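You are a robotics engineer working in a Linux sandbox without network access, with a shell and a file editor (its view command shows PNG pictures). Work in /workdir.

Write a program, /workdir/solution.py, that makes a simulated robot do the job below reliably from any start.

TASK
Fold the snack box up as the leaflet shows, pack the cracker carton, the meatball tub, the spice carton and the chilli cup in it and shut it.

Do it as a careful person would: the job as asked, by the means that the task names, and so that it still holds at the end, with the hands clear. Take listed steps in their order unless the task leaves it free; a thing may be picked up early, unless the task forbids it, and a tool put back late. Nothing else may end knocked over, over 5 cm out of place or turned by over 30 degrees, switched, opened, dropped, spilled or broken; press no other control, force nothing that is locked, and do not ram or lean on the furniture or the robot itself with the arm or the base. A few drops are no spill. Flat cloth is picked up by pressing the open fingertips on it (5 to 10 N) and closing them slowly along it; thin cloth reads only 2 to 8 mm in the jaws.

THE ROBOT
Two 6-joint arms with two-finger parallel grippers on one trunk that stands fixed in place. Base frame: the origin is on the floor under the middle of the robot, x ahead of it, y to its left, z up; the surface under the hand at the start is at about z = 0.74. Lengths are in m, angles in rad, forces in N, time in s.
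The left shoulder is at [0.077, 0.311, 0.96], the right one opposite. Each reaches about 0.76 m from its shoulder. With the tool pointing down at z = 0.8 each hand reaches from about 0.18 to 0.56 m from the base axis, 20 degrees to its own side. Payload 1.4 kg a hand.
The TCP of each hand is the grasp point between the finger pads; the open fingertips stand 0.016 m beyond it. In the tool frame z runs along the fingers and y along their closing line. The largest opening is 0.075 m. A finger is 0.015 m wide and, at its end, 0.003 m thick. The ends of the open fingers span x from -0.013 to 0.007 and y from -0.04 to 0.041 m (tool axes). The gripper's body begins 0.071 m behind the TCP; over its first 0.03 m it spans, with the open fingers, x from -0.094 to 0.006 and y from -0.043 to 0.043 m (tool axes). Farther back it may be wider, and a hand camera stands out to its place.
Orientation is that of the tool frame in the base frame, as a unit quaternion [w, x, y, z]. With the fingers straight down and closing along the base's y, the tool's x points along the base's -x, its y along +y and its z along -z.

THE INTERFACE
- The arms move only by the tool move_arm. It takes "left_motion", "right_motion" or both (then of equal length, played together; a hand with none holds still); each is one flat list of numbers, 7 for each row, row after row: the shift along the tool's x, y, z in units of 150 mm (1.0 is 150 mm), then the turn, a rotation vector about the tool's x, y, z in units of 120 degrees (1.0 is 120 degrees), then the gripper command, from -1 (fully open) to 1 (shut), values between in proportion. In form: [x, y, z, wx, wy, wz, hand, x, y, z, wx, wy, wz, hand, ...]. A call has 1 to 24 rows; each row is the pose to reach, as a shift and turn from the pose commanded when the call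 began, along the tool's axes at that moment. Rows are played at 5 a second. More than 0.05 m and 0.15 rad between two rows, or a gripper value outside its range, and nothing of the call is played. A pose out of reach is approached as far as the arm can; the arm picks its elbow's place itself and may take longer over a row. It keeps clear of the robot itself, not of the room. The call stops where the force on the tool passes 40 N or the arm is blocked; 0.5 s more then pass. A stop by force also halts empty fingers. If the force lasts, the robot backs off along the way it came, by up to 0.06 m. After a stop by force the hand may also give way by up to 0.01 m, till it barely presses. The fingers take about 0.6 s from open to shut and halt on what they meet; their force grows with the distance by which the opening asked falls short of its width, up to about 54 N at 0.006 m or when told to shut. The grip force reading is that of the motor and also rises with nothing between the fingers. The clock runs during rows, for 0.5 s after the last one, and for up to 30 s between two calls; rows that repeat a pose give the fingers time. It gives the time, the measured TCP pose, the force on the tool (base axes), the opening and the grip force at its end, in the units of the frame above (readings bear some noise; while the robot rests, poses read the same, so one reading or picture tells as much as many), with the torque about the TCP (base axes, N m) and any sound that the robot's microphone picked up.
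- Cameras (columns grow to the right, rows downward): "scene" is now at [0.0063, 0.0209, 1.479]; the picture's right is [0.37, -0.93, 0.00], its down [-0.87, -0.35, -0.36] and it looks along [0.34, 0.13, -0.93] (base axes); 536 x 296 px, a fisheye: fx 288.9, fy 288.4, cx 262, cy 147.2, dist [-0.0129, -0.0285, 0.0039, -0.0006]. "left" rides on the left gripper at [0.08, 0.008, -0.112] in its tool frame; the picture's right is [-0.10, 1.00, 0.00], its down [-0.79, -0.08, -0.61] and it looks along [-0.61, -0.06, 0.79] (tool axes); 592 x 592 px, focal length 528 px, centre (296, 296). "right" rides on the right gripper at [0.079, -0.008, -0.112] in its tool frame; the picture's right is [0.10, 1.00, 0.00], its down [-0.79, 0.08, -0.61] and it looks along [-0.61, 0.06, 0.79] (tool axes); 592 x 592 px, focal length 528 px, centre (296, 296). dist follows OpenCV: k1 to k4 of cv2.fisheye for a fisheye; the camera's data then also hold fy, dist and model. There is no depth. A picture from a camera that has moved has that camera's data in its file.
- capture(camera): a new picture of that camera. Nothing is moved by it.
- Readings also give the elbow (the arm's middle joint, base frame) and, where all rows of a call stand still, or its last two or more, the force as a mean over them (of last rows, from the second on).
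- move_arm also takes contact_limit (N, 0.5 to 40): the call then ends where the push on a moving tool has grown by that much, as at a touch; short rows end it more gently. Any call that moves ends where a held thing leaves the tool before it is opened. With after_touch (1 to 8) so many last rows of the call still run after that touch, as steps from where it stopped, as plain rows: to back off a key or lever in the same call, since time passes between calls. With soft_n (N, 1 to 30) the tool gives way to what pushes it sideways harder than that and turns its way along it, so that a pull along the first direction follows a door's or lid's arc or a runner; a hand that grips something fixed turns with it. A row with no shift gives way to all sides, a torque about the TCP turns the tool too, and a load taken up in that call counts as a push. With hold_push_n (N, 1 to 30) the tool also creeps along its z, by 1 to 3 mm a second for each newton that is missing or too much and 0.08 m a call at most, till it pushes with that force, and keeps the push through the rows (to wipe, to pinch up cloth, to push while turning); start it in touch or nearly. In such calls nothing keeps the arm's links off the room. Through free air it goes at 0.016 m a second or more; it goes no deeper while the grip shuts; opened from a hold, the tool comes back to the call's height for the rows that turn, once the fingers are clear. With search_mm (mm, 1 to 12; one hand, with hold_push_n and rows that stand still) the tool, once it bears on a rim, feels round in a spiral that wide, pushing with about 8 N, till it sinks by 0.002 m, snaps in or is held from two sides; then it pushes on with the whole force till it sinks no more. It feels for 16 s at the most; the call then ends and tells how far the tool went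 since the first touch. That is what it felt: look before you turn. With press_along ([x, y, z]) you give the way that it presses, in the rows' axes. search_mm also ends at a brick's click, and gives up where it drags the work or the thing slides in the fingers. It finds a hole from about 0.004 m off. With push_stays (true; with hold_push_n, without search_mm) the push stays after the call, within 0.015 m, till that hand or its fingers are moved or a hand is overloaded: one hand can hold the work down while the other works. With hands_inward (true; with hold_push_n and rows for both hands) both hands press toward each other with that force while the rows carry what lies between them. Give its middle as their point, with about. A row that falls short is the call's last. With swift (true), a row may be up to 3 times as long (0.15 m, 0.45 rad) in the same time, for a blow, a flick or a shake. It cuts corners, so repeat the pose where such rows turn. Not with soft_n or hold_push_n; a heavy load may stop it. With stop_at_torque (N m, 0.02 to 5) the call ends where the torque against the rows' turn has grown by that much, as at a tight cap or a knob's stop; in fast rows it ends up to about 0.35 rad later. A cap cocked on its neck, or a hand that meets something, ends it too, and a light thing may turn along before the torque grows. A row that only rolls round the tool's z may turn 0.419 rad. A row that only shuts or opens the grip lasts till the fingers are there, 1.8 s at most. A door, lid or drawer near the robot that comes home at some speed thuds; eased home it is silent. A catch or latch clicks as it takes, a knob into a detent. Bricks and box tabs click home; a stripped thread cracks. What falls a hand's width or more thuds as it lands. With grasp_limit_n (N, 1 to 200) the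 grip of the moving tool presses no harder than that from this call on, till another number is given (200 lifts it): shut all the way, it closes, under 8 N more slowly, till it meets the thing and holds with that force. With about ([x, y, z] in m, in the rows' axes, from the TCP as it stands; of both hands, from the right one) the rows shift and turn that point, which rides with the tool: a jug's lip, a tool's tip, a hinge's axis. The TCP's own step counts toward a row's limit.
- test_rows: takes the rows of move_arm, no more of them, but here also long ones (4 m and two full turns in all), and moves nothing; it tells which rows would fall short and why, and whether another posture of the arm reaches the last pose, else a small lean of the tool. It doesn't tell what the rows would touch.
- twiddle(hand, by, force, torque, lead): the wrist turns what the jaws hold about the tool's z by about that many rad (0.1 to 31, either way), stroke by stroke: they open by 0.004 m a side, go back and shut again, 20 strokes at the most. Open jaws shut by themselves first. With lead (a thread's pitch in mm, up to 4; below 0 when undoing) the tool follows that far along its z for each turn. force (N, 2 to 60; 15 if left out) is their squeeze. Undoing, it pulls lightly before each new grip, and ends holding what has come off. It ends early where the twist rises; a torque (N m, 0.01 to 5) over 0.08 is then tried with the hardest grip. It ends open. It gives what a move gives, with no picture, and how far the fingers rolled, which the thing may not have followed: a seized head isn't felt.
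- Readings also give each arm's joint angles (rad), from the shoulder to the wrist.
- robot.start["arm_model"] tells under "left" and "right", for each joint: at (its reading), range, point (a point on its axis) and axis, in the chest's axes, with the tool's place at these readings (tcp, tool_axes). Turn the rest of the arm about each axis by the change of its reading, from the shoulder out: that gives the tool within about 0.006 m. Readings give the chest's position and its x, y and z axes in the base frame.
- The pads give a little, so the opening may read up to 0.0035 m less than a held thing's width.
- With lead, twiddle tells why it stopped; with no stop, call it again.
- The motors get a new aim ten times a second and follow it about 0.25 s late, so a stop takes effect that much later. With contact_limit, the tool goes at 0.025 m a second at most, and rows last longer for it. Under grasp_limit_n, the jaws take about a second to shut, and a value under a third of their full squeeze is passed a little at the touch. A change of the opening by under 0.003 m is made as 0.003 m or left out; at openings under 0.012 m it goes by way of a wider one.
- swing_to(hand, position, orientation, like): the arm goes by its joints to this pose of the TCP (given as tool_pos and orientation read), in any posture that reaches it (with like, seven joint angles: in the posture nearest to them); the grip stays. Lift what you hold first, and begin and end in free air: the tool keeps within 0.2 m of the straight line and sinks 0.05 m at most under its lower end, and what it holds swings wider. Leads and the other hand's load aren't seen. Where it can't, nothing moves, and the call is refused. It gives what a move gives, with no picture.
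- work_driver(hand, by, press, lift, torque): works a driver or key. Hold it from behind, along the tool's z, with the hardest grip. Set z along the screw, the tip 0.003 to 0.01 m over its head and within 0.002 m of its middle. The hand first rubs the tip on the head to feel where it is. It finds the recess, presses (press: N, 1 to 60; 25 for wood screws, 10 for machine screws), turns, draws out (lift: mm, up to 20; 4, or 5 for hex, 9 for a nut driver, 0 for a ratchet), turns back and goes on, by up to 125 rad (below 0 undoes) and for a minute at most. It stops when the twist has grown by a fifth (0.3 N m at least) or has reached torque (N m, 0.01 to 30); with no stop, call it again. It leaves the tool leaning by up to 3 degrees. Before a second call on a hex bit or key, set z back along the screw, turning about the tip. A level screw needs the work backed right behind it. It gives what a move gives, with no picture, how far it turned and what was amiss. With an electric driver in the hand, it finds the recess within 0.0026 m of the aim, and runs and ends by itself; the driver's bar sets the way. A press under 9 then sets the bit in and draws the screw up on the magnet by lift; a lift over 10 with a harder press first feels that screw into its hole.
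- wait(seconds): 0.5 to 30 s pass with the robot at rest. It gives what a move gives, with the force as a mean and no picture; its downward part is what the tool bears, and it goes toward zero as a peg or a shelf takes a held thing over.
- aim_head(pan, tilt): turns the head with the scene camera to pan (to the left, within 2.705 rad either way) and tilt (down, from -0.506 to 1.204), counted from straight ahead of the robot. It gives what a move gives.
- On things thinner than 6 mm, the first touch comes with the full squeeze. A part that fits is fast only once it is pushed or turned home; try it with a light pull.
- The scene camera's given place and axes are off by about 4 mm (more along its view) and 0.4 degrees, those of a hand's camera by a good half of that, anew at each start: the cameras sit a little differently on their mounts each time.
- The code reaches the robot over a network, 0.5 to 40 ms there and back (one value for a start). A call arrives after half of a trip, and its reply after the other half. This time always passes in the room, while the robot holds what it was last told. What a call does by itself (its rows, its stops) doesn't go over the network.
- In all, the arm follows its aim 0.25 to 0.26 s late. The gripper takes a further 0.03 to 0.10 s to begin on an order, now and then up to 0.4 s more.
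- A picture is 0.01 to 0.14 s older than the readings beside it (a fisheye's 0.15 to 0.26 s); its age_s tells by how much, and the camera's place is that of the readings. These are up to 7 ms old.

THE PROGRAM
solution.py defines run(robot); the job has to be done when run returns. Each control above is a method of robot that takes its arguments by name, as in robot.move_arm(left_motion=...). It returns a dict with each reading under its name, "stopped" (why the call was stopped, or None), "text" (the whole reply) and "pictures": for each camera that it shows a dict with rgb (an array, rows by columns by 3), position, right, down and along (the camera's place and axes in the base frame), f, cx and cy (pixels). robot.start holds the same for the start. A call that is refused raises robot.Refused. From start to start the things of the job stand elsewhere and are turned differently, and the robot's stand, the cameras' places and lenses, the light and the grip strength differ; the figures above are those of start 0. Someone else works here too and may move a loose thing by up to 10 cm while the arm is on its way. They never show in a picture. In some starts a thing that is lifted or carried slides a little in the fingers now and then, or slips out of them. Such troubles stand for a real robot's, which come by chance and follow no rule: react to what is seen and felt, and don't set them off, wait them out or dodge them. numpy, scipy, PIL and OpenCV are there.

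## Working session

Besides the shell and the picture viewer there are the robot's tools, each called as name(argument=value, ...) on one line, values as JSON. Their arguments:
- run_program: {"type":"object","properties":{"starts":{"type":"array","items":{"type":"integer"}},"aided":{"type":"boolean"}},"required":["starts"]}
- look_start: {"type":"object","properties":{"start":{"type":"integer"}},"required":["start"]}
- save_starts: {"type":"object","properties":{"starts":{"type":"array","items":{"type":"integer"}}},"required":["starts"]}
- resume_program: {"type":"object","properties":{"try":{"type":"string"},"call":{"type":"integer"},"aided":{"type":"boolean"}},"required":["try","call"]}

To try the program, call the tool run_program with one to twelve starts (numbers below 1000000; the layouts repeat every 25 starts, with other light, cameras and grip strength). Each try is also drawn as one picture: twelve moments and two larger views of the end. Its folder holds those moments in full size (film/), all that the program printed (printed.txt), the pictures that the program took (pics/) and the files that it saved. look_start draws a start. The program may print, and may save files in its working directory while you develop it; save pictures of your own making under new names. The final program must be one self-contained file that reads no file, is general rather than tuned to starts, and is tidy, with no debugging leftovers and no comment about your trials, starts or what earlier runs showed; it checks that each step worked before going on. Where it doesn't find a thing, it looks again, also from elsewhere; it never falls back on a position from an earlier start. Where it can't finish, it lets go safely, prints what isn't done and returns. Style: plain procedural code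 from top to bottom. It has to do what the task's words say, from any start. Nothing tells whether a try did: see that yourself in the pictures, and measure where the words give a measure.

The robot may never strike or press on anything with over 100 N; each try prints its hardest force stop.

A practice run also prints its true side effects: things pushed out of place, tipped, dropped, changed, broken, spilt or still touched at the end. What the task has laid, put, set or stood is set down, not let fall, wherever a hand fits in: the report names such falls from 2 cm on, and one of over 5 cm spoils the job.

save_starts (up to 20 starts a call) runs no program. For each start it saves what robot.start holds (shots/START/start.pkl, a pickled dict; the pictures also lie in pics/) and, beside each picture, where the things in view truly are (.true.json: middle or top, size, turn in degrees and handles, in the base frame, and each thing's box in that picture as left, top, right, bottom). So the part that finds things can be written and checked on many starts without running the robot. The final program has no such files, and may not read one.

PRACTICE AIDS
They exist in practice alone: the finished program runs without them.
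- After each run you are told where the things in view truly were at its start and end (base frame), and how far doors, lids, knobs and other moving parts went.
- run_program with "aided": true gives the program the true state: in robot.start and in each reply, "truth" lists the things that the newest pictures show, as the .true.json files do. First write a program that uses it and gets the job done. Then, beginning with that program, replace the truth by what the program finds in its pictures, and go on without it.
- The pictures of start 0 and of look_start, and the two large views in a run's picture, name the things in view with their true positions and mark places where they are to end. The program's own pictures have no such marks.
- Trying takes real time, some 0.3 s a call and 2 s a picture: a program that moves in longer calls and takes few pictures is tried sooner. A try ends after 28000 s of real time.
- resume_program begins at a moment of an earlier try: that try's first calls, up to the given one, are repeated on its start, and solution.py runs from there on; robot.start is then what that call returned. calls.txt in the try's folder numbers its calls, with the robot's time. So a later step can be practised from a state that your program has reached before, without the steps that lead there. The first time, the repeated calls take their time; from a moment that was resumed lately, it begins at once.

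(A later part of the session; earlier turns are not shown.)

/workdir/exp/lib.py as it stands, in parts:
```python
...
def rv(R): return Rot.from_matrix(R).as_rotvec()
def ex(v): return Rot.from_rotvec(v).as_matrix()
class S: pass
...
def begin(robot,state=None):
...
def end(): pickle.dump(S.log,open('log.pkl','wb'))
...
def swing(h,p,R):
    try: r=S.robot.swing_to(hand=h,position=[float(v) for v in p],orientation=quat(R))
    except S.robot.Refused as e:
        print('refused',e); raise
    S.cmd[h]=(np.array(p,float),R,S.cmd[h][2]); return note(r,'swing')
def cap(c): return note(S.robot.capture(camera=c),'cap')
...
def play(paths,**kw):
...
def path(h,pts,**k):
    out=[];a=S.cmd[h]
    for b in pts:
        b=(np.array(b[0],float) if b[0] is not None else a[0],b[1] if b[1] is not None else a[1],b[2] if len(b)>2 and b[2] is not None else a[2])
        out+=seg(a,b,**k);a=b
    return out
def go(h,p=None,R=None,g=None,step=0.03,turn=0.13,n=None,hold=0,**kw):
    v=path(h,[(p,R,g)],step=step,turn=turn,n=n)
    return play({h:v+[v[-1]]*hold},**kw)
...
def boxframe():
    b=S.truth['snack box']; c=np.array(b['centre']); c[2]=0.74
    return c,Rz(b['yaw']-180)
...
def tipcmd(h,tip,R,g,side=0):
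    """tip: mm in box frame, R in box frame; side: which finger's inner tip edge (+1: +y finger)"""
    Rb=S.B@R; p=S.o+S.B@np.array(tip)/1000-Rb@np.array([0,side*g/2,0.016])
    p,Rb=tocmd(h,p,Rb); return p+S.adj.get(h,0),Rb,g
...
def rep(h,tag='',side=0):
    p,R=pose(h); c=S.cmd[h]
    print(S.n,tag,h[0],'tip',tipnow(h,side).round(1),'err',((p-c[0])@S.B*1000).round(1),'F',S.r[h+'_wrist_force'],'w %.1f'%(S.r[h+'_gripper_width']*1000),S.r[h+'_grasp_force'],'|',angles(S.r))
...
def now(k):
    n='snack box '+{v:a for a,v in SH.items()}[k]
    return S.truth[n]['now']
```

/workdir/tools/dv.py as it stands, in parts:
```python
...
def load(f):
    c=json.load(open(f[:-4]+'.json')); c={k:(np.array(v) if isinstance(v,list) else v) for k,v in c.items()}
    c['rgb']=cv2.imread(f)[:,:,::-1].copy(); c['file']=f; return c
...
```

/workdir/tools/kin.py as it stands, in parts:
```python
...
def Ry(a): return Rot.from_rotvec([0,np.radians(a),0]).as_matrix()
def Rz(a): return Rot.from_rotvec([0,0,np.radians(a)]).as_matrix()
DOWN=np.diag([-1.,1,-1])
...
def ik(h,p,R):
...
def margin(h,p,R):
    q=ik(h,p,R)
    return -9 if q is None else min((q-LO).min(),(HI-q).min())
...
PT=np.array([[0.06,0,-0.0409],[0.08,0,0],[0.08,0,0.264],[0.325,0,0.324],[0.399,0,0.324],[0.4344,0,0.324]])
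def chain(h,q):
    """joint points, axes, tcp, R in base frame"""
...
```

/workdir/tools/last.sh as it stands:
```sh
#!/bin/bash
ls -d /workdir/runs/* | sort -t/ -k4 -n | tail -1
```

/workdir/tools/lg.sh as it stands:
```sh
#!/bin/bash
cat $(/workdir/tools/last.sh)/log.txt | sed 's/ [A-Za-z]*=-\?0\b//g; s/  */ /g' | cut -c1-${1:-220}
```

View /workdir/start0/pics/000_scene.png

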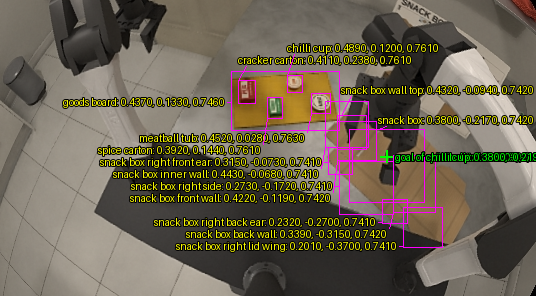

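```bash
cd /workdir; ls tmp pics runs/009_start4 runs/009_start4/pics runs/002_start1/pics; cat shots/4/pics/000_scene.true.json | head -c 5000; cat tools/layouts.py; cat tools/flatfit.py | head -40
```

```text
pics:

runs/002_start1/pics:
000_left.json
000_left.png
000_right.json
000_right.png
000_scene.json
000_scene.png

runs/009_start4:
calls.txt
film
film.png
log.pkl
log.txt
pics
printed.txt
solution.py

runs/009_start4/pics:
000_left.json
000_left.png
000_right.json
000_right.png
000_scene.json
000_scene.png
004_scene.json
004_scene.png
023_right.json
023_right.png
031_right.json
031_right.png
040_right.json
040_right.png
041_scene.json
041_scene.png
042_left.json
042_left.png

tmp:
a.png
cal.pkl
cal4.pkl
lay0.png
lay1.png
{"time_s": 0.0, "things": [{"name": "snack box", "centre": [0.392, -0.187, 0.741], "size": [0.183, 0.163, 0.003], "yaw": -180.0, "tilt": 0, "foot_top_z": [0.74, 0.743], "box": [230, 178, 301, 240]}, {"name": "cracker carton", "centre": [0.344, 0.103, 0.761], "size": [0.066, 0.044, 0.024], "yaw": 144.0, "tilt": 0, "foot_top_z": [0.749, 0.773], "box": [159, 235, 186, 264]}, {"name": "snack box inside", "top": [0.392, -0.189, 0.743], "size": [0.156, 0.126], "yaw": -180.0}, {"name": "meatball tub", "centre": [0.513, 0.233, 0.762], "size": [0.056, 0.056, 0.026], "yaw": 144.0, "tilt": 0, "foot_top_z": [0.749, 0.775], "box": [111, 202, 131, 221]}, {"name": "spice carton", "centre": [0.437, 0.128, 0.76], "size": [0.052, 0.036, 0.022], "yaw": 144.0, "tilt": 0, "foot_top_z": [0.749, 0.771], "box": [146, 213, 167, 235]}, {"name": "chilli cup", "centre": [0.414, 0.225, 0.761], "size": [0.044, 0.044, 0.024], "yaw": 144.0, "tilt": 0, "foot_top_z": [0.749, 0.773], "box": [120, 230, 137, 247]}, {"name": "snack box right front ear", "centre": [0.275, -0.08, 0.741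], "handles": [[0.279, -0.057, 0.741]], "moves": "turns", "axis": [1.0, 0.0, 0.0], "pivot": [0.275, -0.109, 0.741], "now": -0.0, "shut_open": [90.0, 0.0], "box": [230, 240, 256, 260]}, {"name": "snack box right side", "centre": [0.275, -0.187, 0.741], "moves": "turns", "axis": [0.0, 1.0, 0.0], "pivot": [0.3, -0.187, 0.741], "now": 0.0, "shut_open": [90.0, 0.0], "box": [249, 219, 308, 255]}, {"name": "goods board", "centre": [0.426, 0.173, 0.746], "size": [0.17, 0.3, 0.012], "yaw": 144.0, "tilt": 0, "foot_top_z": [0.74, 0.752], "box": [92, 196, 203, 276]}, {"name": "snack box front wall", "centre": [0.391, -0.081, 0.741], "moves": "turns", "axis": [1.0, 0.0, 0.0], "pivot": [0.391, -0.105, 0.741], "now": -0.0, "shut_open": [90.0, 0.0], "box": [210, 191, 248, 248]}, {"name": "snack box wall top", "centre": [0.391, -0.053, 0.741], "moves": "turns", "axis": [1.0, 0.0, 0.0], "pivot": [0.391, -0.056, 0.741], "now": -0.0, "shut_open": [90.0, 0.0], "box": [209, 196, 231, 246]}, {"name": "snack box inner wall", "centre": [0.391, -0.025, 0.741], "handles": [[0.391, -0.009, 0.741]], "moves": "turns", "axis": [1.0, 0.0, 0.0], "pivot": [0.391, -0.049, 0.741], "now": -0.0, "shut_open": [90.0, 0.0], "box": [195, 196, 230, 252]}, {"name": "snack box right back ear", "centre": [0.276, -0.293, 0.741], "handles": [[0.28, -0.314, 0.741]], "moves": "turns", "axis": [-1.0, 0.0, 0.0], "pivot": [0.275, -0.265, 0.741], "now": 0.0, "shut_open": [90.0, 0.0], "box": [300, 212, 322, 233]}, {"name": "snack box back wall", "centre": [0.392, -0.293, 0.741], "moves": "turns", "axis": [-1.0, 0.0, 0.0], "pivot": [0.392, -0.268, 0.741], "now": -0.0, "shut_open": [90.0, 0.0], "box": [278, 166, 315, 219]}, {"name": "snack box left front ear", "centre": [0.507, -0.079, 0.741], "handles": [[0.497, -0.056, 0.741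]], "moves": "turns", "axis": [1.0, 0.0, 0.0], "pivot": [0.508, -0.108, 0.741], "now": -0.0, "shut_open": [90.0, 0.0], "box": [205, 180, 218, 195]}, {"name": "snack box left side", "centre": [0.508, -0.186, 0.741], "moves": "turns", "axis": [0.0, -1.0, 0.0], "pivot": [0.483, -0.187, 0.741], "now": 0.0, "shut_open": [90.0, 0.0], "box": [225, 175, 250, 189]}]}import json,glob,pickle,numpy as np,cv2
ims=[]
for s in range(25):
    T={}
    for c in ['scene','left','right']:
        for t in json.load(open(f'shots/{s}/pics/000_{c}.true.json'))['things']: T[t['name']]=t
    print(s, end=' ')
    for n in ['snack box','snack box inside','goods board','cracker carton','meatball tub','spice carton','chilli cup']:
        t=T.get(n)
        print('\n   ',n, (t.get('centre',t.get('top')),t['size'],t['yaw']) if t else None, end='')
    print('\n   ',[n for n in T if 'snack box' not in n and n not in ['goods board','cracker carton','meatball tub','spice carton','chilli cup']])
    st=pickle.load(open(f'shots/{s}/start.pkl','rb'))
    im=st['pictures']['scene']['rgb'][:,:,::-1].copy()
    cv2.putText(im,str(s),(5,25),0,0.8,(0,0,255),2)
    ims.append(cv2.resize(im,(536,296)))
for k in range(2):
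    sub=ims[k*12:k*12+12]
    cv2.imwrite(f'tmp/lay{k}.png',np.vstack([np.hstack(sub[i*3:i*3+3]) for i in range(4)]))
from dv import *
from scipy.optimize import least_squares
from scipy.ndimage import map_coordinates
HALF=[(0,183.3),(34,183.3),(35,186.2),(67.5,186.2),(68.5,183.3),(87.3,183.3),(89.8,137),(130.3,137),(139.8,117),(139.8,78.2),(141.2,78.2),(141.2,-78.2),(139.5,-78.2),(139.5,-114.5),(130,-133.3),(87,-133.3),(87,-137),(98,-141.5),(107,-151),(117,-166),(124,-183),(124,-264),(87,-277.5),(87,-284),(80,-284),(69,-324.5),(0,-324.5)]
def sdf(half):
    poly=np.array(half+[(-x,y) for x,y in half[::-1]],float)
    m=np.zeros((1600,2400),np.uint8); cv2.fillPoly(m,[np.round(np.c_[(poly[:,1]+400)*4,(poly[:,0]+200)*4]*16).astype(np.int32)],1,shift=4)
    m=np.pad(m,((0,0),(0,400)))
    return (cv2.distanceTransform(1-m,cv2.DIST_L2,5)-cv2.distanceTransform(m,cv2.DIST_L2,5))/4
D=sdf(HALF)
def contour(c):
    im=cv2.GaussianBlur(c['rgb'].astype(np.float32),(0,0),1.0); s=im.sum(2)+1
    b=(im[...,0]-im[...,2])/s; g=(im[...,1]-im[...,2])/s
    card=(b>0.14)&(b<0.33)&(s>130)&(g>0.3*b)
    grey=(b<0.1)&(s>200)
    n,l,st,_=cv2.connectedComponentsWithStats(card.astype(np.uint8)); card=l==1+np.argmax(st[1:,4])
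    card=cv2.morphologyEx(card.astype(np.uint8),cv2.MORPH_CLOSE,np.ones((13,13),np.uint8))
    cs=max(cv2.findContours(card,cv2.RETR_EXTERNAL,cv2.CHAIN_APPROX_NONE)[0],key=len)[:,0]
    near=cv2.dilate(cv2.erode(grey.astype(np.uint8),np.ones((3,3),np.uint8)),np.ones((13,13),np.uint8))
    cs=cs[(near[cs[:,1],cs[:,0]]>0)&(cs.min(1)>3)&(cs.max(1)<588)]
    return cs[::2]+0.5
def fit(c,o,B,pos=None,A=None):
    uv=contour(c); A0=axes(c) if A is None else A; p0=c['position'] if pos is None else pos
    d=np.c_[(uv[:,0]-c['cx'])/c['f'],(uv[:,1]-c['cy'])/c['f'],np.ones(len(uv))]
    piv=p0+A0@np.array([0,-0.005,0.137])
    def P(x):
        E=ex(x[3:]); return piv+E@(p0-piv)+x[:3],E@A0
    def res(x,sc):
        p,A=P(x); r=d@A.T; t=(0.742-p[2])/np.minimum(r[:,2],-0.05); q=((p+r*t[:,None])-o)@B*1000
        e=map_coordinates(D,[(q[:,0]+200)*4,(q[:,1]+400)*4],order=1,mode='nearest')*0.25/t
        return np.r_[np.sign(e)*sc*np.sqrt(np.log1p((e/sc)**2)),x[:3]/0.01*2,x[3:]/0.07*2]
    x=np.zeros(6)
    for sc in (20,6,2,1): x=least_squares(res,x,args=(sc,),x_scale=[.01]*3+[.05]*3,diff_step=None).x
    e=res(x,1)[:-6]
    return (*P(x),np.mean(abs(e)<1),len(e))
```

```bash
cd /workdir; ls runs/004_start4/pics runs/005_start4/pics runs/006_start4/pics; ls shots/4/pics; cat runs/014_start4/printed.txt | head -30; cat runs/014_start4/calls.txt | head; cat tools/dv.py
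```

```text
runs/004_start4/pics:
000_left.json
000_left.png
000_right.json
000_right.png
000_scene.json
000_scene.png

runs/005_start4/pics:
000_left.json
000_left.png
000_right.json
000_right.png
000_scene.json
000_scene.png
004_scene.json
004_scene.png
006_right.json
006_right.png
008_right.json
008_right.png
010_right.json
010_right.png
013_right.json
013_right.png
015_right.json
015_right.png
017_right.json
017_right.png
019_right.json
019_right.png

runs/006_start4/pics:
006_scene.json
006_scene.png
008_right.json
008_right.png
013_right.json
013_right.png
015_right.json
015_right.png
018_right.json
018_right.png
000_left.json
000_left.png
000_left.true.json
000_right.json
000_right.png
000_right.true.json
000_scene.json
000_scene.png
000_scene.true.json
1 1.5 s swing_to
2 3.3 s swing_to
3 4.5 s aim_head
4 4.5 s capture
5 6.5 s swing_to
6 7.8 s move_arm
7 10.0 s move_arm
8 15.9 s move_arm
9 16.6 s move_arm
10 17.4 s move_arm
import numpy as np,cv2,json,glob,pickle,sys,os
sys.path.insert(0,'/workdir/tools')
from kin import *
np.set_printoptions(precision=3,suppress=True,linewidth=200)
def mat(q): return Rot.from_quat([q[1],q[2],q[3],q[0]]).as_matrix()
def rv(R): return Rot.from_matrix(R).as_rotvec()
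def ex(v): return Rot.from_rotvec(v).as_matrix()
def load(f):
    c=json.load(open(f[:-4]+'.json')); c={k:(np.array(v) if isinstance(v,list) else v) for k,v in c.items()}
    c['rgb']=cv2.imread(f)[:,:,::-1].copy(); c['file']=f; return c
def axes(c):
    u,_,v=np.linalg.svd(np.c_[c['right'],c['down'],c['along']]); return u@v
def proj(c,P,pos=None,A=None):
    q=(np.asarray(P)-(c['position'] if pos is None else pos))@(axes(c) if A is None else A)
    if 'dist' in c:
        r=np.hypot(q[...,0],q[...,1]); t=np.arctan2(r,q[...,2]); k=c['dist']; d=t*(1+k[0]*t**2+k[1]*t**4+k[2]*t**6+k[3]*t**8)/np.maximum(r,1e-9)
        return np.stack([c['cx']+c['f']*q[...,0]*d,c['cy']+c['fy']*q[...,1]*d],-1)
    z=np.maximum(q[...,2],1e-3)
    return np.stack([c['cx']+c['f']*q[...,0]/z,c['cy']+c['f']*q[...,1]/z],-1)
def rect(c,o,B,xr,yr,res,z=0.002,pos=None,A=None):
    # picture: up=+x, left=+y
    X,Y=np.meshgrid(np.arange(xr[1],xr[0],-res),np.arange(yr[1],yr[0],-res),indexing='ij')
    P=np.stack([X,Y,0*X+z],-1)@B.T+o
    uv=(proj(c,P,pos,A)-0.5).astype(np.float32)
    return cv2.remap(c['rgb'],uv[...,0],uv[...,1],cv2.INTER_CUBIC)
def save(im,f='/workdir/tmp/a.png'): cv2.imwrite(f,np.ascontiguousarray(im[:,:,::-1]))
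def grid(ims,n):
    ims=list(ims)
    while len(ims)%n: ims.append(0*ims[0])
    return np.vstack([np.hstack(ims[i:i+n]) for i in range(0,len(ims),n)])
```

View /workdir/runs/009_start4/pics/004_scene.png

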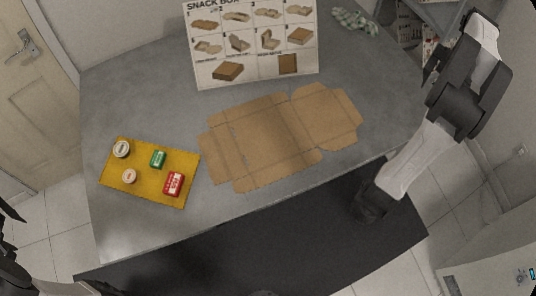

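```bash
cd /workdir; cat > exp/e6.py <<'EOF'
import sys; sys.path.insert(0,'/workdir/exp')
from lib import *
def rows(h,pts):
    p0,R0,_=S.cmd[h]; out=[]
    for p,R in pts: out+=[*((np.array(p)-p0)@R0/0.15),*(rv(R0.T@R)/np.radians(120)),1.0]
    return [float(x) for x in out]
def run(robot):
    begin(robot,('009_start4',4))
    try:
        t=time.time()
        r=robot.test_rows(left_motion=rows('left',[([0.35,0.2-0.02*i,0.8],DOWN) for i in range(20)]),right_motion=rows('right',[([0.35,-0.1,0.8],DOWN)]*20)); print(r,time.time()-t)
        r=robot.test_rows(left_motion=rows('left',[([0.35,0.2,0.8],DOWN),([0.35,-0.1,0.8],DOWN)]*3),right_motion=rows('right',[([0.35,-0.1,0.8],DOWN)]*6)); print(r,time.time()-t)
        r=robot.test_rows(right_motion=rows('right',[([0.35-0.02*i,-0.1,0.8],DOWN) for i in range(20)])); print(r,time.time()-t)
        for i in range(20): r=robot.test_rows(right_motion=rows('right',[([0.35,-0.1,0.8],DOWN)]))
        print(r,time.time()-t)
    finally: end()
EOF
cp exp/e6.py solution.py
```

```text
(no output)
```

resume_program(try="runs/009_start4", call=4, aided=true)

```text
start 4: the program ran to its end; ended at 5 s after 23 calls; force stops 0; side effects: none; picture: runs/015_start4/film.png
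truly, at the start (base frame, m): snack box middle [0.392, -0.187, 0.741], turned -180.0 degrees; cracker carton middle [0.344, 0.103, 0.761], turned 144.0 degrees; snack box inside top [0.392, -0.189, 0.743], turned -180.0 degrees; meatball tub middle [0.513, 0.233, 0.762], turned 144.0 degrees; spice carton middle [0.437, 0.128, 0.76], turned 144.0 degrees; chilli cup middle [0.414, 0.225, 0.761], turned 144.0 degrees; snack box right front ear middle [0.275, -0.08, 0.741], turned to -0.0 degrees (shut 90.0, open 0.0); snack box right side middle [0.275, -0.187, 0.741], turned to 0.0 degrees (shut 90.0, open 0.0); goods board middle [0.426, 0.173, 0.746], turned 144.0 degrees; snack box front wall middle [0.391, -0.081, 0.741], turned to -0.0 degrees (shut 90.0, open 0.0); snack box wall top middle [0.391, -0.053, 0.741], turned to -0.0 degrees (shut 90.0, open 0.0); snack box inner wall middle [0.391, -0.025, 0.741], turned to -0.0 degrees (shut 90.0, open 0.0); snack box right back ear middle [0.276, -0.293, 0.741], turned to 0.0 degrees (shut 90.0, open 0.0); snack box back wall middle [0.392, -0.293, 0.741], turned to -0.0 degrees (shut 90.0, open 0.0); snack box left front ear middle [0.507, -0.079, 0.741], turned to -0.0 degrees (shut 90.0, open 0.0); snack box left side middle [0.508, -0.186, 0.741], turned to 0.0 degrees (shut 90.0, open 0.0)
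truly, at the end (base frame, m): snack box middle [0.392, -0.187, 0.741], turned -180.0 degrees; cracker carton middle [0.344, 0.103, 0.761], turned 144.0 degrees; snack box inside top [0.392, -0.189, 0.743], turned -180.0 degrees; meatball tub middle [0.513, 0.233, 0.762], turned 144.0 degrees; spice carton middle [0.437, 0.128, 0.76], turned 144.0 degrees; chilli cup middle [0.414, 0.225, 0.761], turned 144.0 degrees; snack box right lid wing middle [0.287, -0.398, 0.741], turned to 0.0 degrees (shut 90.0, open 0.0); snack box lid flap middle [0.393, -0.491, 0.741], turned to 0.0 degrees (shut 90.0, open 0.0); snack box lid middle [0.392, -0.394, 0.741], turned to 0.0 degrees (shut 90.0, open 0.0); snack box right back ear middle [0.276, -0.293, 0.741], turned to 0.0 degrees (shut 90.0, open 0.0); snack box left lid wing middle [0.498, -0.397, 0.741], turned to 0.0 degrees (shut 90.0, open 0.0); snack box back wall middle [0.392, -0.293, 0.741], turned to -0.0 degrees (shut 90.0, open 0.0); goods board middle [0.426, 0.173, 0.746], turned 144.0 degrees
truly, parts that move: snack box right front ear turns from 90 (shut) to 0 (open) degrees: -0 at the start, -0 to -0 on the way, -0 at the end; snack box right side turns from 90 (shut) to 0 (open) degrees: 0 at the start, 0 to 0 on the way, 0 at the end; snack box front wall turns from 90 (shut) to 0 (open) degrees: -0 at the start, -0 to -0 on the way, -0 at the end; snack box wall top turns from 90 (shut) to 0 (open) degrees: -0 at the start, -0 to -0 on the way, -0 at the end; snack box inner wall turns from 90 (shut) to 0 (open) degrees: -0 at the start, -0 to -0 on the way, -0 at the end; snack box right back ear turns from 90 (shut) to 0 (open) degrees: 0 at the start, 0 to 0 on the way, 0 at the end; snack box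 back wall turns from 90 (shut) to 0 (open) degrees: -0 at the start, -0 to -0 on the way, -0 at the end; snack box left front ear turns from 90 (shut) to 0 (open) degrees: -0 at the start, -0 to -0 on the way, -0 at the end
```

```bash
cd /workdir; tools/lg.sh 1500
```

```text
{'stopped': None, 'text': 'left hand would fall short: row 9, 10, 11, 12, 13, 14, 15, 16, 17, 18, 19, 20 (row 9: the arm would meet the other arm; short by 0.009 m and 0.0 rad; no clear posture reaches the last pose from here; it does with the tool turned by [-0.524, 0.0, 0.0] rad about the base axes)', 'left hand would fall short': 'row 9, 10, 11, 12, 13, 14, 15, 16, 17, 18, 19, 20 (row 9: the arm would meet the other arm; short by 0.009 m and 0.0 rad; no clear posture reaches the last pose from here; it does with the tool turned by [-0.524, 0.0, 0.0] rad about the base axes)', 'truth': [{'name': 'snack box', 'centre': [0.392, -0.187, 0.741], 'size': [0.183, 0.163, 0.003], 'yaw': -180.0, 'tilt': 0, 'foot_top_z': [0.74, 0.743]}, {'name': 'cracker carton', 'centre': [0.344, 0.103, 0.761], 'size': [0.066, 0.044, 0.024], 'yaw': 144.0, 'tilt': 0, 'foot_top_z': [0.749, 0.773]}, {'name': 'snack box inside', 'top': [0.392, -0.189, 0.743], 'size': [0.156, 0.126], 'yaw': -180.0}, {'name': 'meatball tub', 'centre': [0.513, 0.233, 0.762], 'size': [0.056, 0.056, 0.026], 'yaw': 144.0, 'tilt': 0, 'foot_top_z': [0.749, 0.775]}, {'name': 'spice carton', 'centre': [0.437, 0.128, 0.76], 'size': [0.052, 0.036, 0.022], 'yaw': 144.0, 'tilt': 0, 'foot_top_z': [0.749, 0.771]}, {'name': 'chilli cup', 'centre': [0.414, 0.225, 0.761], 'size': [0.044, 0.044, 0.024], 'yaw': 144.0, 'tilt': 0, 'foot_top_z': [0.749, 0.773]}, {'name': 'snack box right lid wing', 'centre': [0.287, -0.398, 0.741], 'handles': 
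{'stopped': None, 'text': 'left hand would fall short: row 2, 3, 4, 5, 6 (row 2: the arm would meet the other arm; short by 0.149 m and 0.0 rad; another posture of the arm reaches the last pose)', 'left hand would fall short': 'row 2, 3, 4, 5, 6 (row 2: the arm would meet the other arm; short by 0.149 m and 0.0 rad; another posture of the arm reaches the last pose)', 'truth': [{'name': 'snack box', 'centre': [0.392, -0.187, 0.741], 'size': [0.183, 0.163, 0.003], 'yaw': -180.0, 'tilt': 0, 'foot_top_z': [0.74, 0.743]}, {'name': 'cracker carton', 'centre': [0.344, 0.103, 0.761], 'size': [0.066, 0.044, 0.024], 'yaw': 144.0, 'tilt': 0, 'foot_top_z': [0.749, 0.773]}, {'name': 'snack box inside', 'top': [0.392, -0.189, 0.743], 'size': [0.156, 0.126], 'yaw': -180.0}, {'name': 'meatball tub', 'centre': [0.513, 0.233, 0.762], 'size': [0.056, 0.056, 0.026], 'yaw': 144.0, 'tilt': 0, 'foot_top_z': [0.749, 0.775]}, {'name': 'spice carton', 'centre': [0.437, 0.128, 0.76], 'size': [0.052, 0.036, 0.022], 'yaw': 144.0, 'tilt': 0, 'foot_top_z': [0.749, 0.771]}, {'name': 'chilli cup', 'centre': [0.414, 0.225, 0.761], 'size': [0.044, 0.044, 0.024], 'yaw': 144.0, 'tilt': 0, 'foot_top_z': [0.749, 0.773]}, {'name': 'snack box right lid wing', 'centre': [0.287, -0.398, 0.741], 'handles': [[0.272, -0.409, 0.741]], 'moves': 'turns', 'axis': [0.0, 1.0, 0.0], 'pivot': [0.305, -0.395, 0.741], 'now': 0.0, 'shut_open': [90.0, 0.0]}, {'name': 'snack box lid flap', 'centre': [0.393, -0.491, 0.741], 'handles':
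{'stopped': None, 'text': "right hand would fall short: row 11, 12, 13, 14, 15, 16, 17, 18, 19, 20 (row 11: the arm would meet the robot's body; short by 0.021 m and 0.0 rad; no clear posture reaches the last pose from here)", 'right hand would fall short': "row 11, 12, 13, 14, 15, 16, 17, 18, 19, 20 (row 11: the arm would meet the robot's body; short by 0.021 m and 0.0 rad; no clear posture reaches the last pose from here)", 'truth': [{'name': 'snack box', 'centre': [0.392, -0.187, 0.741], 'size': [0.183, 0.163, 0.003], 'yaw': -180.0, 'tilt': 0, 'foot_top_z': [0.74, 0.743]}, {'name': 'cracker carton', 'centre': [0.344, 0.103, 0.761], 'size': [0.066, 0.044, 0.024], 'yaw': 144.0, 'tilt': 0, 'foot_top_z': [0.749, 0.773]}, {'name': 'snack box inside', 'top': [0.392, -0.189, 0.743], 'size': [0.156, 0.126], 'yaw': -180.0}, {'name': 'meatball tub', 'centre': [0.513, 0.233, 0.762], 'size': [0.056, 0.056, 0.026], 'yaw': 144.0, 'tilt': 0, 'foot_top_z': [0.749, 0.775]}, {'name': 'spice carton', 'centre': [0.437, 0.128, 0.76], 'size': [0.052, 0.036, 0.022], 'yaw': 144.0, 'tilt': 0, 'foot_top_z': [0.749, 0.771]}, {'name': 'chilli cup', 'centre': [0.414, 0.225, 0.761], 'size': [0.044, 0.044, 0.024], 'yaw': 144.0, 'tilt': 0, 'foot_top_z': [0.749, 0.773]}, {'name': 'snack box right lid wing', 'centre': [0.287, -0.398, 0.741], 'handles': [[0.272, -0.409, 0.741]], 'moves': 'turns', 'axis': [0.0, 1.0, 0.0], 'pivot': [0.305, -0.395, 0.741], 'now': 0.0, 'shut_open': [90.0, 0.0]}, {'name': 'snack
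{'stopped': None, 'text': 'every row is in reach', 'every row is in reach': '', 'truth': [{'name': 'snack box', 'centre': [0.392, -0.187, 0.741], 'size': [0.183, 0.163, 0.003], 'yaw': -180.0, 'tilt': 0, 'foot_top_z': [0.74, 0.743]}, {'name': 'cracker carton', 'centre': [0.344, 0.103, 0.761], 'size': [0.066, 0.044, 0.024], 'yaw': 144.0, 'tilt': 0, 'foot_top_z': [0.749, 0.773]}, {'name': 'snack box inside', 'top': [0.392, -0.189, 0.743], 'size': [0.156, 0.126], 'yaw': -180.0}, {'name': 'meatball tub', 'centre': [0.513, 0.233, 0.762], 'size': [0.056, 0.056, 0.026], 'yaw': 144.0, 'tilt': 0, 'foot_top_z': [0.749, 0.775]}, {'name': 'spice carton', 'centre': [0.437, 0.128, 0.76], 'size': [0.052, 0.036, 0.022], 'yaw': 144.0, 'tilt': 0, 'foot_top_z': [0.749, 0.771]}, {'name': 'chilli cup', 'centre': [0.414, 0.225, 0.761], 'size': [0.044, 0.044, 0.024], 'yaw': 144.0, 'tilt': 0, 'foot_top_z': [0.749, 0.773]}, {'name': 'snack box right lid wing', 'centre': [0.287, -0.398, 0.741], 'handles': [[0.272, -0.409, 0.741]], 'moves': 'turns', 'axis': [0.0, 1.0, 0.0], 'pivot': [0.305, -0.395, 0.741], 'now': 0.0, 'shut_open': [90.0, 0.0]}, {'name': 'snack box lid flap', 'centre': [0.393, -0.491, 0.741], 'handles': [[0.393, -0.503, 0.741]], 'moves': 'turns', 'axis': [-1.0, 0.0, 0.0], 'pivot': [0.393, -0.47, 0.741], 'now': 0.0, 'shut_open': [90.0, 0.0]}, {'name': 'snack box lid', 'centre': [0.392, -0.394, 0.741], 'moves': 'turns', 'axis': [-1.0, 0.0, 0.0], 'pivot': [0.392, -0.317, 0.741], 'now': 0.0,
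```

```bash
cd /workdir; cat > exp/e7.py <<'EOF'
import sys,re; sys.path.insert(0,'/workdir/exp')
from lib import *
def rows(h,pts,g):
    p0,R0,_=S.cmd[h]; out=[]
    for p,R in pts: out+=[*((np.array(p)-p0)@R0/0.15),*(rv(R0.T@R)/np.radians(120)),g]
    return [float(x) for x in out]
rng=np.random.default_rng(1)
def rr():
    a=rng.uniform(0,2*np.pi); t=np.radians(65*rng.uniform()**0.8)
    return ex(t*np.array([np.cos(a),np.sin(a),0]))@Rz(rng.uniform(-180,180))@DOWN
def jpath(h,p,R,n=4):
    q0=ik(h,*S.cmd[h][:2]);q1=ik(h,p,R)
    return [chain(h,q0+(q1-q0)*t)[2:4] for t in np.arange(1,n+1)/n]
def ok(h,a,b,R): return all(margin(h,a+(b-a)*t,R)>0.04 for t in np.linspace(0,1,6))
def run(robot):
    begin(robot,('009_start4',4)); D=[]; t0=time.time()
    try:
      for g in (-1.,1.):
        if g>0: play({h:[(*S.cmd[h][:2],0)]*5 for h in ('left','right')})
        n=0;t0=time.time()
        while n<1800 and time.time()-t0<200:
            if n%4==3:
                h=rng.choice(['left','right']);s=1 if h=='left' else -1
                a=rng.uniform([0.3,-0.4,0.74],[0.45,0.4,0.9]);b=a+[-0.25,rng.uniform(-.1,.1),rng.uniform(-.03,.08)];R=rr()
                if margin(h,a,R)<0.04: continue
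                k=[t for t in np.linspace(0,1,11) if margin(h,a+(b-a)*t,R)<0.04]
                if k: b=a+(b-a)*(k[0]-0.1)
                if np.linalg.norm(b-a)<0.05: continue
                r=robot.test_rows(**{h+'_motion':rows(h,jpath(h,a,R)+[(b,R)],g)}); D.append(dict(k='body',h=h,a=a,b=b,R=R,g=g,text=r['text']))
            else:
                h=rng.choice(['left','right']);o='left' if h=='right' else 'right';s=1 if h=='left' else -1
                p=rng.uniform([0.28,-0.15,0.76],[0.48,0.15,0.86]);Ro=rr()
                if margin(o,p,Ro)<0.04: continue
                for _ in range(30):
                    R=rr(); b=p+rng.normal(0,[.04,.02,.03]); a=b+[rng.uniform(-.1,.1),s*0.28,rng.uniform(-.02,.06)]
                    if ok(h,a,b,R): break
                else: continue
                r=robot.test_rows(**{h+'_motion':rows(h,jpath(h,a,R)+[(b,R)],g),o+'_motion':rows(o,jpath(o,p,Ro)+[(p,Ro)],g)}); D.append(dict(k='arm',h=h,a=a,b=b,R=R,p=p,Ro=Ro,g=g,text=r['text']))
            n+=1
        print(n,time.time()-t0)
    finally:
        pickle.dump(D,open('guard.pkl','wb'))
EOF
cp exp/e7.py solution.py
```

```text
(no output)
```

resume_program(try="runs/009_start4", call=4)

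```text
start 4: the program ran to its end; ended at 76 s after 1895 calls; force stops 0; side effects: none; picture: runs/016_start4/film.png
truly, at the start (base frame, m): snack box middle [0.392, -0.187, 0.741], turned -180.0 degrees; cracker carton middle [0.344, 0.103, 0.761], turned 144.0 degrees; snack box inside top [0.392, -0.189, 0.743], turned -180.0 degrees; meatball tub middle [0.513, 0.233, 0.762], turned 144.0 degrees; spice carton middle [0.437, 0.128, 0.76], turned 144.0 degrees; chilli cup middle [0.414, 0.225, 0.761], turned 144.0 degrees; snack box right front ear middle [0.275, -0.08, 0.741], turned to -0.0 degrees (shut 90.0, open 0.0); snack box right side middle [0.275, -0.187, 0.741], turned to 0.0 degrees (shut 90.0, open 0.0); goods board middle [0.426, 0.173, 0.746], turned 144.0 degrees; snack box front wall middle [0.391, -0.081, 0.741], turned to -0.0 degrees (shut 90.0, open 0.0); snack box wall top middle [0.391, -0.053, 0.741], turned to -0.0 degrees (shut 90.0, open 0.0); snack box inner wall middle [0.391, -0.025, 0.741], turned to -0.0 degrees (shut 90.0, open 0.0); snack box right back ear middle [0.276, -0.293, 0.741], turned to 0.0 degrees (shut 90.0, open 0.0); snack box back wall middle [0.392, -0.293, 0.741], turned to -0.0 degrees (shut 90.0, open 0.0); snack box left front ear middle [0.507, -0.079, 0.741], turned to -0.0 degrees (shut 90.0, open 0.0); snack box left side middle [0.508, -0.186, 0.741], turned to 0.0 degrees (shut 90.0, open 0.0)
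truly, at the end (base frame, m): snack box middle [0.392, -0.187, 0.741], turned -180.0 degrees; cracker carton middle [0.344, 0.103, 0.761], turned 144.0 degrees; snack box inside top [0.392, -0.189, 0.743], turned -180.0 degrees; meatball tub middle [0.513, 0.233, 0.762], turned 144.0 degrees; spice carton middle [0.437, 0.128, 0.76], turned 144.0 degrees; chilli cup middle [0.414, 0.225, 0.761], turned 144.0 degrees; snack box right lid wing middle [0.287, -0.398, 0.741], turned to 0.0 degrees (shut 90.0, open 0.0); snack box lid flap middle [0.393, -0.491, 0.741], turned to 0.0 degrees (shut 90.0, open 0.0); snack box lid middle [0.392, -0.394, 0.741], turned to 0.0 degrees (shut 90.0, open 0.0); snack box right back ear middle [0.276, -0.293, 0.741], turned to 0.0 degrees (shut 90.0, open 0.0); snack box back wall middle [0.392, -0.293, 0.741], turned to -0.0 degrees (shut 90.0, open 0.0); snack box left lid wing middle [0.498, -0.397, 0.741], turned to 0.0 degrees (shut 90.0, open 0.0); goods board middle [0.426, 0.173, 0.746], turned 144.0 degrees
truly, parts that move: snack box right front ear turns from 90 (shut) to 0 (open) degrees: -0 at the start, -0 to -0 on the way, -0 at the end; snack box right side turns from 90 (shut) to 0 (open) degrees: 0 at the start, 0 to 0 on the way, 0 at the end; snack box front wall turns from 90 (shut) to 0 (open) degrees: -0 at the start, -0 to -0 on the way, -0 at the end; snack box wall top turns from 90 (shut) to 0 (open) degrees: -0 at the start, -0 to -0 on the way, -0 at the end; snack box inner wall turns from 90 (shut) to 0 (open) degrees: -0 at the start, -0 to -0 on the way, -0 at the end; snack box right back ear turns from 90 (shut) to 0 (open) degrees: 0 at the start, 0 to 0 on the way, 0 at the end; snack box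 back wall turns from 90 (shut) to 0 (open) degrees: -0 at the start, -0 to -0 on the way, -0 at the end; snack box left front ear turns from 90 (shut) to 0 (open) degrees: -0 at the start, -0 to -0 on the way, -0 at the end
```

```bash
cd /workdir; tools/lg.sh 200; python3 -c "
import pickle,glob,re,collections
D=pickle.load(open(sorted(glob.glob('runs/*/guard.pkl'))[-1],'rb'))
C=collections.Counter((d['k'],tuple(re.findall(r'row (\d): ([^;]*);',d['text']))) for d in D)
for k,v in C.most_common(14): print(v,k)
"
```

```text
942 200.0344099998474
952 200.0846929550171
671 ('arm', (('5', 'the arm would meet the other arm'),))
352 ('arm', ())
327 ('body', (('5', "the arm would meet the robot's body"),))
159 ('arm', (('4', 'joint 6 at its end (1 is at the shoulder)'),))
99 ('body', ())
49 ('arm', (('4', "the arm would meet the robot's body"),))
48 ('arm', (('5', 'the arm would meet the other arm'), ('4', 'joint 6 at its end (1 is at the shoulder)')))
29 ('arm', (('4', 'joint 6 at its end (1 is at the shoulder)'), ('5', 'the arm would meet the other arm')))
27 ('body', (('4', 'joint 6 at its end (1 is at the shoulder)'),))
19 ('arm', (('5', "the arm would meet the robot's body"),))
12 ('arm', (('4', 'joint 4 at its end (1 is at the shoulder)'),))
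8 ('arm', (('4', "the arm can't take that pose from this posture"),))
7 ('arm', (('4', "the arm would meet the robot's body"), ('4', 'joint 6 at its end (1 is at the shoulder)')))
7 ('body', (('4', "the arm can't take that pose from this posture"),))
```

```bash
cd /workdir; cat > tools/guardfit.py <<'EOF'
from dv import *
import re
from scipy.optimize import least_squares
D=pickle.load(open('/workdir/runs/016_start4/guard.pkl','rb'))
def frames(h,p,R):
    q=ik(h,p,R); P,A,p2,R2,F=chain(h,q); s=1 if h=='left' else -1
    M=np.diag([1,s,1.])
    return np.array([np.c_[F[2][0]@M,F[2][1]+F[2][0]@PT[3]],np.c_[F[3][0]@M,F[3][1]+F[3][0]@PT[4]],np.c_[R@M,p]])
ARM=[];BODY=[]
for d in D:
    m=re.findall(r'row (\d): ([^;]*); short by ([\d.]+) m and ([\d.]+)',d['text'])
    u=d['b']-d['a'];L=np.linalg.norm(u);u=u/L
    if len(m)==1 and m[0][0]=='5' and 'meet' in m[0][1] and float(m[0][3])<0.02 and float(m[0][2])<L-0.005: p=d['b']-u*float(m[0][2]);hit=m[0][1]
    elif not m and 'every row' in d['text']: p=d['b'];hit=None
    else: continue
    w=0.0375*(d['g']<0);h=d['h']
    if d['k']=='arm' and (hit is None or 'other' in hit): ARM.append((frames(h,p,d['R']),frames('left' if h=='right' else 'right',d['p'],d['Ro']),w,hit is not None))
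    if hit and 'body' in hit or d['k']=='body': BODY.append((frames(h,p,d['R']),w,hit is not None))
def segd(a,b,c,d):
    u=b-a;v=d-c;r=a-c;A=(u*u).sum(-1)+1e-12;E=(v*v).sum(-1)+1e-12;B=(u*v).sum(-1);C=(u*r).sum(-1);F=(v*r).sum(-1)
    s=np.clip((B*F-C*E)/np.maximum(A*E-B*B,1e-14),0,1);t=np.clip((B*s+F)/E,0,1);s=np.clip((B*t-C)/A,0,1)
    return np.linalg.norm(r+u*s[...,None]-v*t[...,None],axis=-1)
# link, finger side, a, b, r (mm)
M0=[(2,1,0,2,12,-25,12,-60,16),(2,-1,0,-2,12,-25,-12,-60,16),(2,1,-5,2,0,-75,12,-70,16),(2,-1,-5,-2,0,-75,-12,-70,16),
 (2,0,-20,-35,-90,-20,35,-90,30),(2,0,-70,-35,-90,-70,35,-90,30),(2,0,-44,0,-100,-44,0,-160,42),(2,0,80,-10,-120,80,10,-120,35),(2,0,0,0,-120,70,0,-130,25),
 (1,0,0,0,-10,0,0,60,42),(1,0,-74,-20,0,-74,20,0,42),(1,0,-74,0,30,0,0,60,35),(0,0,-245,0,0,-30,0,0,40)]
LK=np.array([m[0] for m in M0]);FS=np.array([m[1] for m in M0]);X0=np.array([m[2:] for m in M0],float)
def world(F,w,X):
    E=X[:,:6].reshape(-1,2,3)/1000+np.array([0,1,0])*FS[:,None,None]*w[:,None,None,None]
    T=F[:,LK]; return np.einsum('nkij,nkej->nkei',T[...,:3],E)+T[:,:,None,:,3]
if __name__=='__main__':
  FA=np.array([a[0] for a in ARM]);FB=np.array([a[1] for a in ARM]);W=np.array([a[2] for a in ARM]);H=np.array([a[3] for a in ARM])
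  def dist(X):
    a=world(FA,W,X)[:,:,None];b=world(FB,W,X)[:,None]
    return segd(a[...,0,:],a[...,1,:],b[...,0,:],b[...,1,:])*1000-X[:,6][:,None]-X[:,6][None]
  X=X0.copy();N=len(W)
  for sc in (20,8,4,3):
    for it in range(4):
      d=dist(X).reshape(N,-1);k=np.argsort(d,1)[:,:5];I,J=k//len(X),k%len(X);n=np.arange(N)[:,None]
      def res(x):
        X=x.reshape(-1,7);a=world(FA,W,X)[n,I];b=world(FB,W,X)[n,J]
        e=(segd(a[...,0,:],a[...,1,:],b[...,0,:],b[...,1,:])*1000-X[I,6]-X[J,6]).min(1)
        return np.r_[np.where(H,e,np.minimum(e,0)),(x-X0.ravel())*0.1]
      X=least_squares(res,X.ravel(),loss='soft_l1',f_scale=sc,max_nfev=12).x.reshape(-1,7)
    e=dist(X).reshape(N,-1).min(1);print(sc,np.percentile(e[H],[2,10,25,50,75,90,98]).round(1),(e[~H]<-3).mean())
  k=dist(X).reshape(N,-1).argmin(1)[H];c=np.bincount(np.r_[k//len(X),k%len(X)],minlength=len(X))
  for m,x,cc in zip(M0,X,c): print(m[:2],x.round(0),cc)
  pickle.dump(X,open('/workdir/tmp/guard.pkl','wb'))
EOF
cd tools; time python3 guardfit.py
```

```text
20 [-5.9 -3.6 -1.7 -0.   2.   4.2  7.7] 0.03125
8 [-5.9 -3.6 -1.6 -0.   1.9  4.3  7.7] 0.03125
4 [-5.7 -3.4 -1.4  0.   2.   4.4  7.8] 0.028409090909090908
3 [-5.8 -3.3 -1.4  0.   2.   4.5  8. ] 0.02556818181818182
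(2, 1) [ 12.   7.  47. -24.   1. -60.   0.] 15
(2, -1) [ 10.  -5.  16. -42. -34. -72.   1.] 76
(2, 1) [  -0.    4.   -7. -105.   21.  -58.    1.] 48
(2, -1) [   3.   11.    8. -101.  -28.  -59.    1.] 86
(2, 0) [  1. -67. -66. -35.  78. -87.   1.] 63
(2, 0) [-83. -51. -88. -89.  51. -80.   1.] 66
(2, 0) [ -36.  -16. -127.  -57.   13. -128.    1.] 15
(2, 0) [  95.   -2. -129.   79.    9.  -94.    5.] 99
(2, 0) [ -14.  -22. -104.   99.   27. -135.    2.] 65
(1, 0) [  3.  -3. -16.   8.  -6.  78.  24.] 474
(1, 0) [-65.  -2.   6. -61.   5.  -9.  47.] 141
(1, 0) [-25.  32.  38. -21.  -5.  74.  26.] 180
(0, 0) [-238.  -92.  -26.  -24.  -40.  -35.  -17.] 8
real	1m27.606s
user	1m37.739s
sys	0m0.184s
```

```bash
cd /workdir/tools; cat > bodyfit.py <<'EOF'
from guardfit import *
X=pickle.load(open('/workdir/tmp/guard.pkl','rb'))
F=np.array([a[0] for a in BODY]);W=np.array([a[1] for a in BODY]);H=np.array([a[2] for a in BODY])
E=world(F,W,X)[:,:-1]*1000;t=np.linspace(0,1,12)[:,None]
P=(E[:,:,None,0]*(1-t)+E[:,:,None,1]*t);r=X[:-1,6][None,:,None]
def box(P,x1,y,z0,z1):
    d=np.stack([P[...,0]-x1,abs(P[...,1])-y,np.maximum(z0-P[...,2],P[...,2]-z1)],-1)
    return np.linalg.norm(np.maximum(d,0),axis=-1)+np.minimum(d.max(-1),0)
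def dist(x):
    a=box(P,*x[:4]); b=np.maximum(np.hypot(P[...,0]-x[4],abs(P[...,1])-300)-x[5],np.maximum(P[...,2]-x[6],880-P[...,2])); c=np.hypot(P[...,0]-x[7],P[...,1])-x[8]
    return np.stack([(v-r).reshape(len(P),-1).min(1) for v in (a,b,c)],1)
def res(x):
    e=dist(x).min(1);return np.r_[np.where(H,e,np.minimum(e,0)),(x-x0)*0.02]
x0=np.array([150,450,860,900,60,50,1000,0,40.]);x=x0
for sc in (20,5): x=least_squares(res,x,loss='soft_l1',f_scale=sc).x
e=dist(x).min(1);print(x.round(0),np.percentile(e[H],[2,10,25,50,75,90,98]).round(1),np.bincount(dist(x).argmin(1)[H]))
EOF
python3 bodyfit.py
```

```text
[161. 467. 798. 859.  67.  53. 978. -74.  55.] [-20.5  -8.1  -3.8   0.2   3.7   7.5  18. ] [293  54   2]
```

```bash
cd /workdir; cat >> exp/lib.py <<'EOF'
KJ=np.array([80,80,80,10,10,10.])
def loaded(h,p,R,pt,F):
    """command that leaves the tool at p,R while it pushes with F at pt"""
    q=ik(h,p,R); P,AX,p0,R0,_=chain(h,q)
    tau=np.array([AX[i]@np.cross(pt-P[i],F) for i in range(6)])
    _,_,p1,R1,_=chain(h,q+tau/KJ); return p+p1-p0,R1
def tc(h,tip,R,g,side=0,F=(0,0,0)):
    p,Rr,g=tipcmd(h,tip,R,g,side); pt=p+Rr@np.array([0,side*g/2,0.016])
    return (*loaded(h,p,Rr,pt,S.B@np.array(F,float)),g)
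def tg(h,tip,R,g,side=0,F=(0,0,0),**k): return go(h,*tc(h,tip,R,g,side,F),**k)
def tp(h,L,**k):
    kw={a:k.pop(a) for a in list(k) if a not in('step','turn','n')}
    return play({h:path(h,[tc(h,*l) for l in L],**k)},**kw)
def lean(az,t,roll=0):
    """tool body displaced toward azimuth az (deg) by t deg; closing line along az for roll 0 (+y finger toward az)"""
    return Rz(az)@Ry(t)@Rz(-90+roll)@DOWN
EOF
cat > exp/e8.py <<'EOF'
import sys; sys.path.insert(0,'/workdir/exp')
from lib import *
def run(robot):
    begin(robot,('009_start4',4))
    try:
        S.o,S.B=boxframe()
        Rr=lean(-140,25,-90)
        for r in (0,90,180,-90): print(r,margin('right',*tipcmd('right',[0,-30,0],lean(-140,25,r),0)[:2]),margin('left',*tipcmd('left',[-50,186,0],lean(90,20,r),0)[:2]))
        Rr=lean(-140,25,90) if margin('right',*tipcmd('right',[0,-30,0],lean(-140,25,90),0)[:2])>0 else Rr
        swing('right',*tipcmd('right',[0,-30,60],Rr,0)[:2])
        tg('right',[0,-30,15],Rr,0); tg('right',[0,-30,0],Rr,0,F=(0,0,-20),n=6); rep('right')
        roll=0 if margin('left',*tipcmd('left',[-50,186,0],lean(90,20,0),0)[:2])>0.1 else 180; sd=1 if roll==0 else -1
        g=0.075
        swing('left',*tipcmd('left',[-50,200,70],lean(90,20,roll),g,sd)[:2]); cap('scene'); cap('left')
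        for t,N in ((20,5),(20,10),(10,8),(30,8)):
            R=lean(90,t,roll)
            tg('left',[-50,200,20],R,g,sd); tg('left',[-50,200,2],R,g,sd,F=(0,0,-3),n=4); rep('left','down',sd)
            tg('left',[-50,186,2],R,g,sd,F=(0,-N,-1),n=5); rep('left','push',sd)
            for a in (4,8,12,18,25):
                c,s=np.cos(np.radians(a)),np.sin(np.radians(a))
                tg('left',[-50,81.5+104.5*c,2+104.5*s],R,g,sd,F=(0,-N*c,1),n=1); rep('left',a,sd)
                if a>=8 and now('FW')<1: break
            tg('left',[-50,205,45],R,g,sd); rep('left','rest',sd)
            if now('FW')>5: break
        cap('scene')
    finally: end()
EOF
cp exp/e8.py solution.py
```

```text
(no output)
```

resume_program(try="runs/009_start4", call=4, aided=true)

```text
start 4: the program ran to its end; ended at 38 s after 33 calls; force stops 0; side effects: snack box is still touched; picture: runs/017_start4/film.png
truly, at the start (base frame, m): snack box middle [0.392, -0.187, 0.741], turned -180.0 degrees; cracker carton middle [0.344, 0.103, 0.761], turned 144.0 degrees; snack box inside top [0.392, -0.189, 0.743], turned -180.0 degrees; meatball tub middle [0.513, 0.233, 0.762], turned 144.0 degrees; spice carton middle [0.437, 0.128, 0.76], turned 144.0 degrees; chilli cup middle [0.414, 0.225, 0.761], turned 144.0 degrees; snack box right front ear middle [0.275, -0.08, 0.741], turned to -0.0 degrees (shut 90.0, open 0.0); snack box right side middle [0.275, -0.187, 0.741], turned to 0.0 degrees (shut 90.0, open 0.0); goods board middle [0.426, 0.173, 0.746], turned 144.0 degrees; snack box front wall middle [0.391, -0.081, 0.741], turned to -0.0 degrees (shut 90.0, open 0.0); snack box wall top middle [0.391, -0.053, 0.741], turned to -0.0 degrees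 (shut 90.0, open 0.0); snack box inner wall middle [0.391, -0.025, 0.741], turned to -0.0 degrees (shut 90.0, open 0.0); snack box right back ear middle [0.276, -0.293, 0.741], turned to 0.0 degrees (shut 90.0, open 0.0); snack box back wall middle [0.392, -0.293, 0.741], turned to -0.0 degrees (shut 90.0, open 0.0); snack box left front ear middle [0.507, -0.079, 0.741], turned to -0.0 degrees (shut 90.0, open 0.0); snack box left side middle [0.508, -0.186, 0.741], turned to 0.0 degrees (shut 90.0, open 0.0)
truly, at the end (base frame, m): snack box middle [0.392, -0.187, 0.741], turned -180.0 degrees; cracker carton middle [0.344, 0.103, 0.761], turned 144.0 degrees; snack box inside top [0.392, -0.189, 0.743], turned -180.0 degrees; meatball tub middle [0.513, 0.233, 0.762], turned 144.0 degrees; spice carton middle [0.437, 0.128, 0.76], turned 144.0 degrees; chilli cup middle [0.414, 0.225, 0.761], turned 144.0 degrees; snack box back wall middle [0.392, -0.293, 0.741], turned to 0.0 degrees (shut 90.0, open 0.0); snack box inner wall middle [0.391, -0.025, 0.743], turned to 0.9 degrees (shut 90.0, open 0.0); snack box wall top middle [0.391, -0.053, 0.742], turned to 0.8 degrees (shut 90.0, open 0.0); snack box right side middle [0.276, -0.188, 0.742], turned to 0.0 degrees (shut 90.0, open 0.0); snack box front wall middle [0.391, -0.081, 0.742], turned to 0.3 degrees (shut 90.0, open 0.0); snack box right front ear middle [0.275, -0.08, 0.742], turned to 0.0 degrees (shut 90.0, open 0.0); snack box right back ear middle [0.276, -0.293, 0.742], turned to 0.0 degrees (shut 90.0, open 0.0); snack box left side middle [0.508, -0.187, 0.742], turned to 0.0 degrees (shut 90.0, open 0.0); snack box left back ear middle [0.508, -0.292, 0.742], turned to 0.0 degrees (shut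 90.0, open 0.0); snack box lid middle [0.393, -0.394, 0.742], turned to -0.0 degrees (shut 90.0, open 0.0)
truly, parts that move: snack box right front ear turns from 90 (shut) to 0 (open) degrees: -0 at the start, -0 to -0 on the way, 0 at the end; snack box right side turns from 90 (shut) to 0 (open) degrees: 0 at the start, 0 to 0 on the way, 0 at the end; snack box front wall turns from 90 (shut) to 0 (open) degrees: -0 at the start, -0 to 4 on the way, 0.3 at the end; snack box wall top turns from 90 (shut) to 0 (open) degrees: -0 at the start, -0 to 3.9 on the way, 0.8 at the end; snack box inner wall turns from 90 (shut) to 0 (open) degrees: -0 at the start, -0 to 3.5 on the way, 0.9 at the end; snack box right back ear turns from 90 (shut) to 0 (open) degrees: 0 at the start, 0 to 0 on the way, 0 at the end; snack box back wall turns from 90 (shut) to 0 (open) degrees: -0 at the start, -0 to -0 on the way, 0 at the end; snack box left front ear turns from 90 (shut) to 0 (open) degrees: -0 at the start, -0 to -0 on the way, 0 at the end
```

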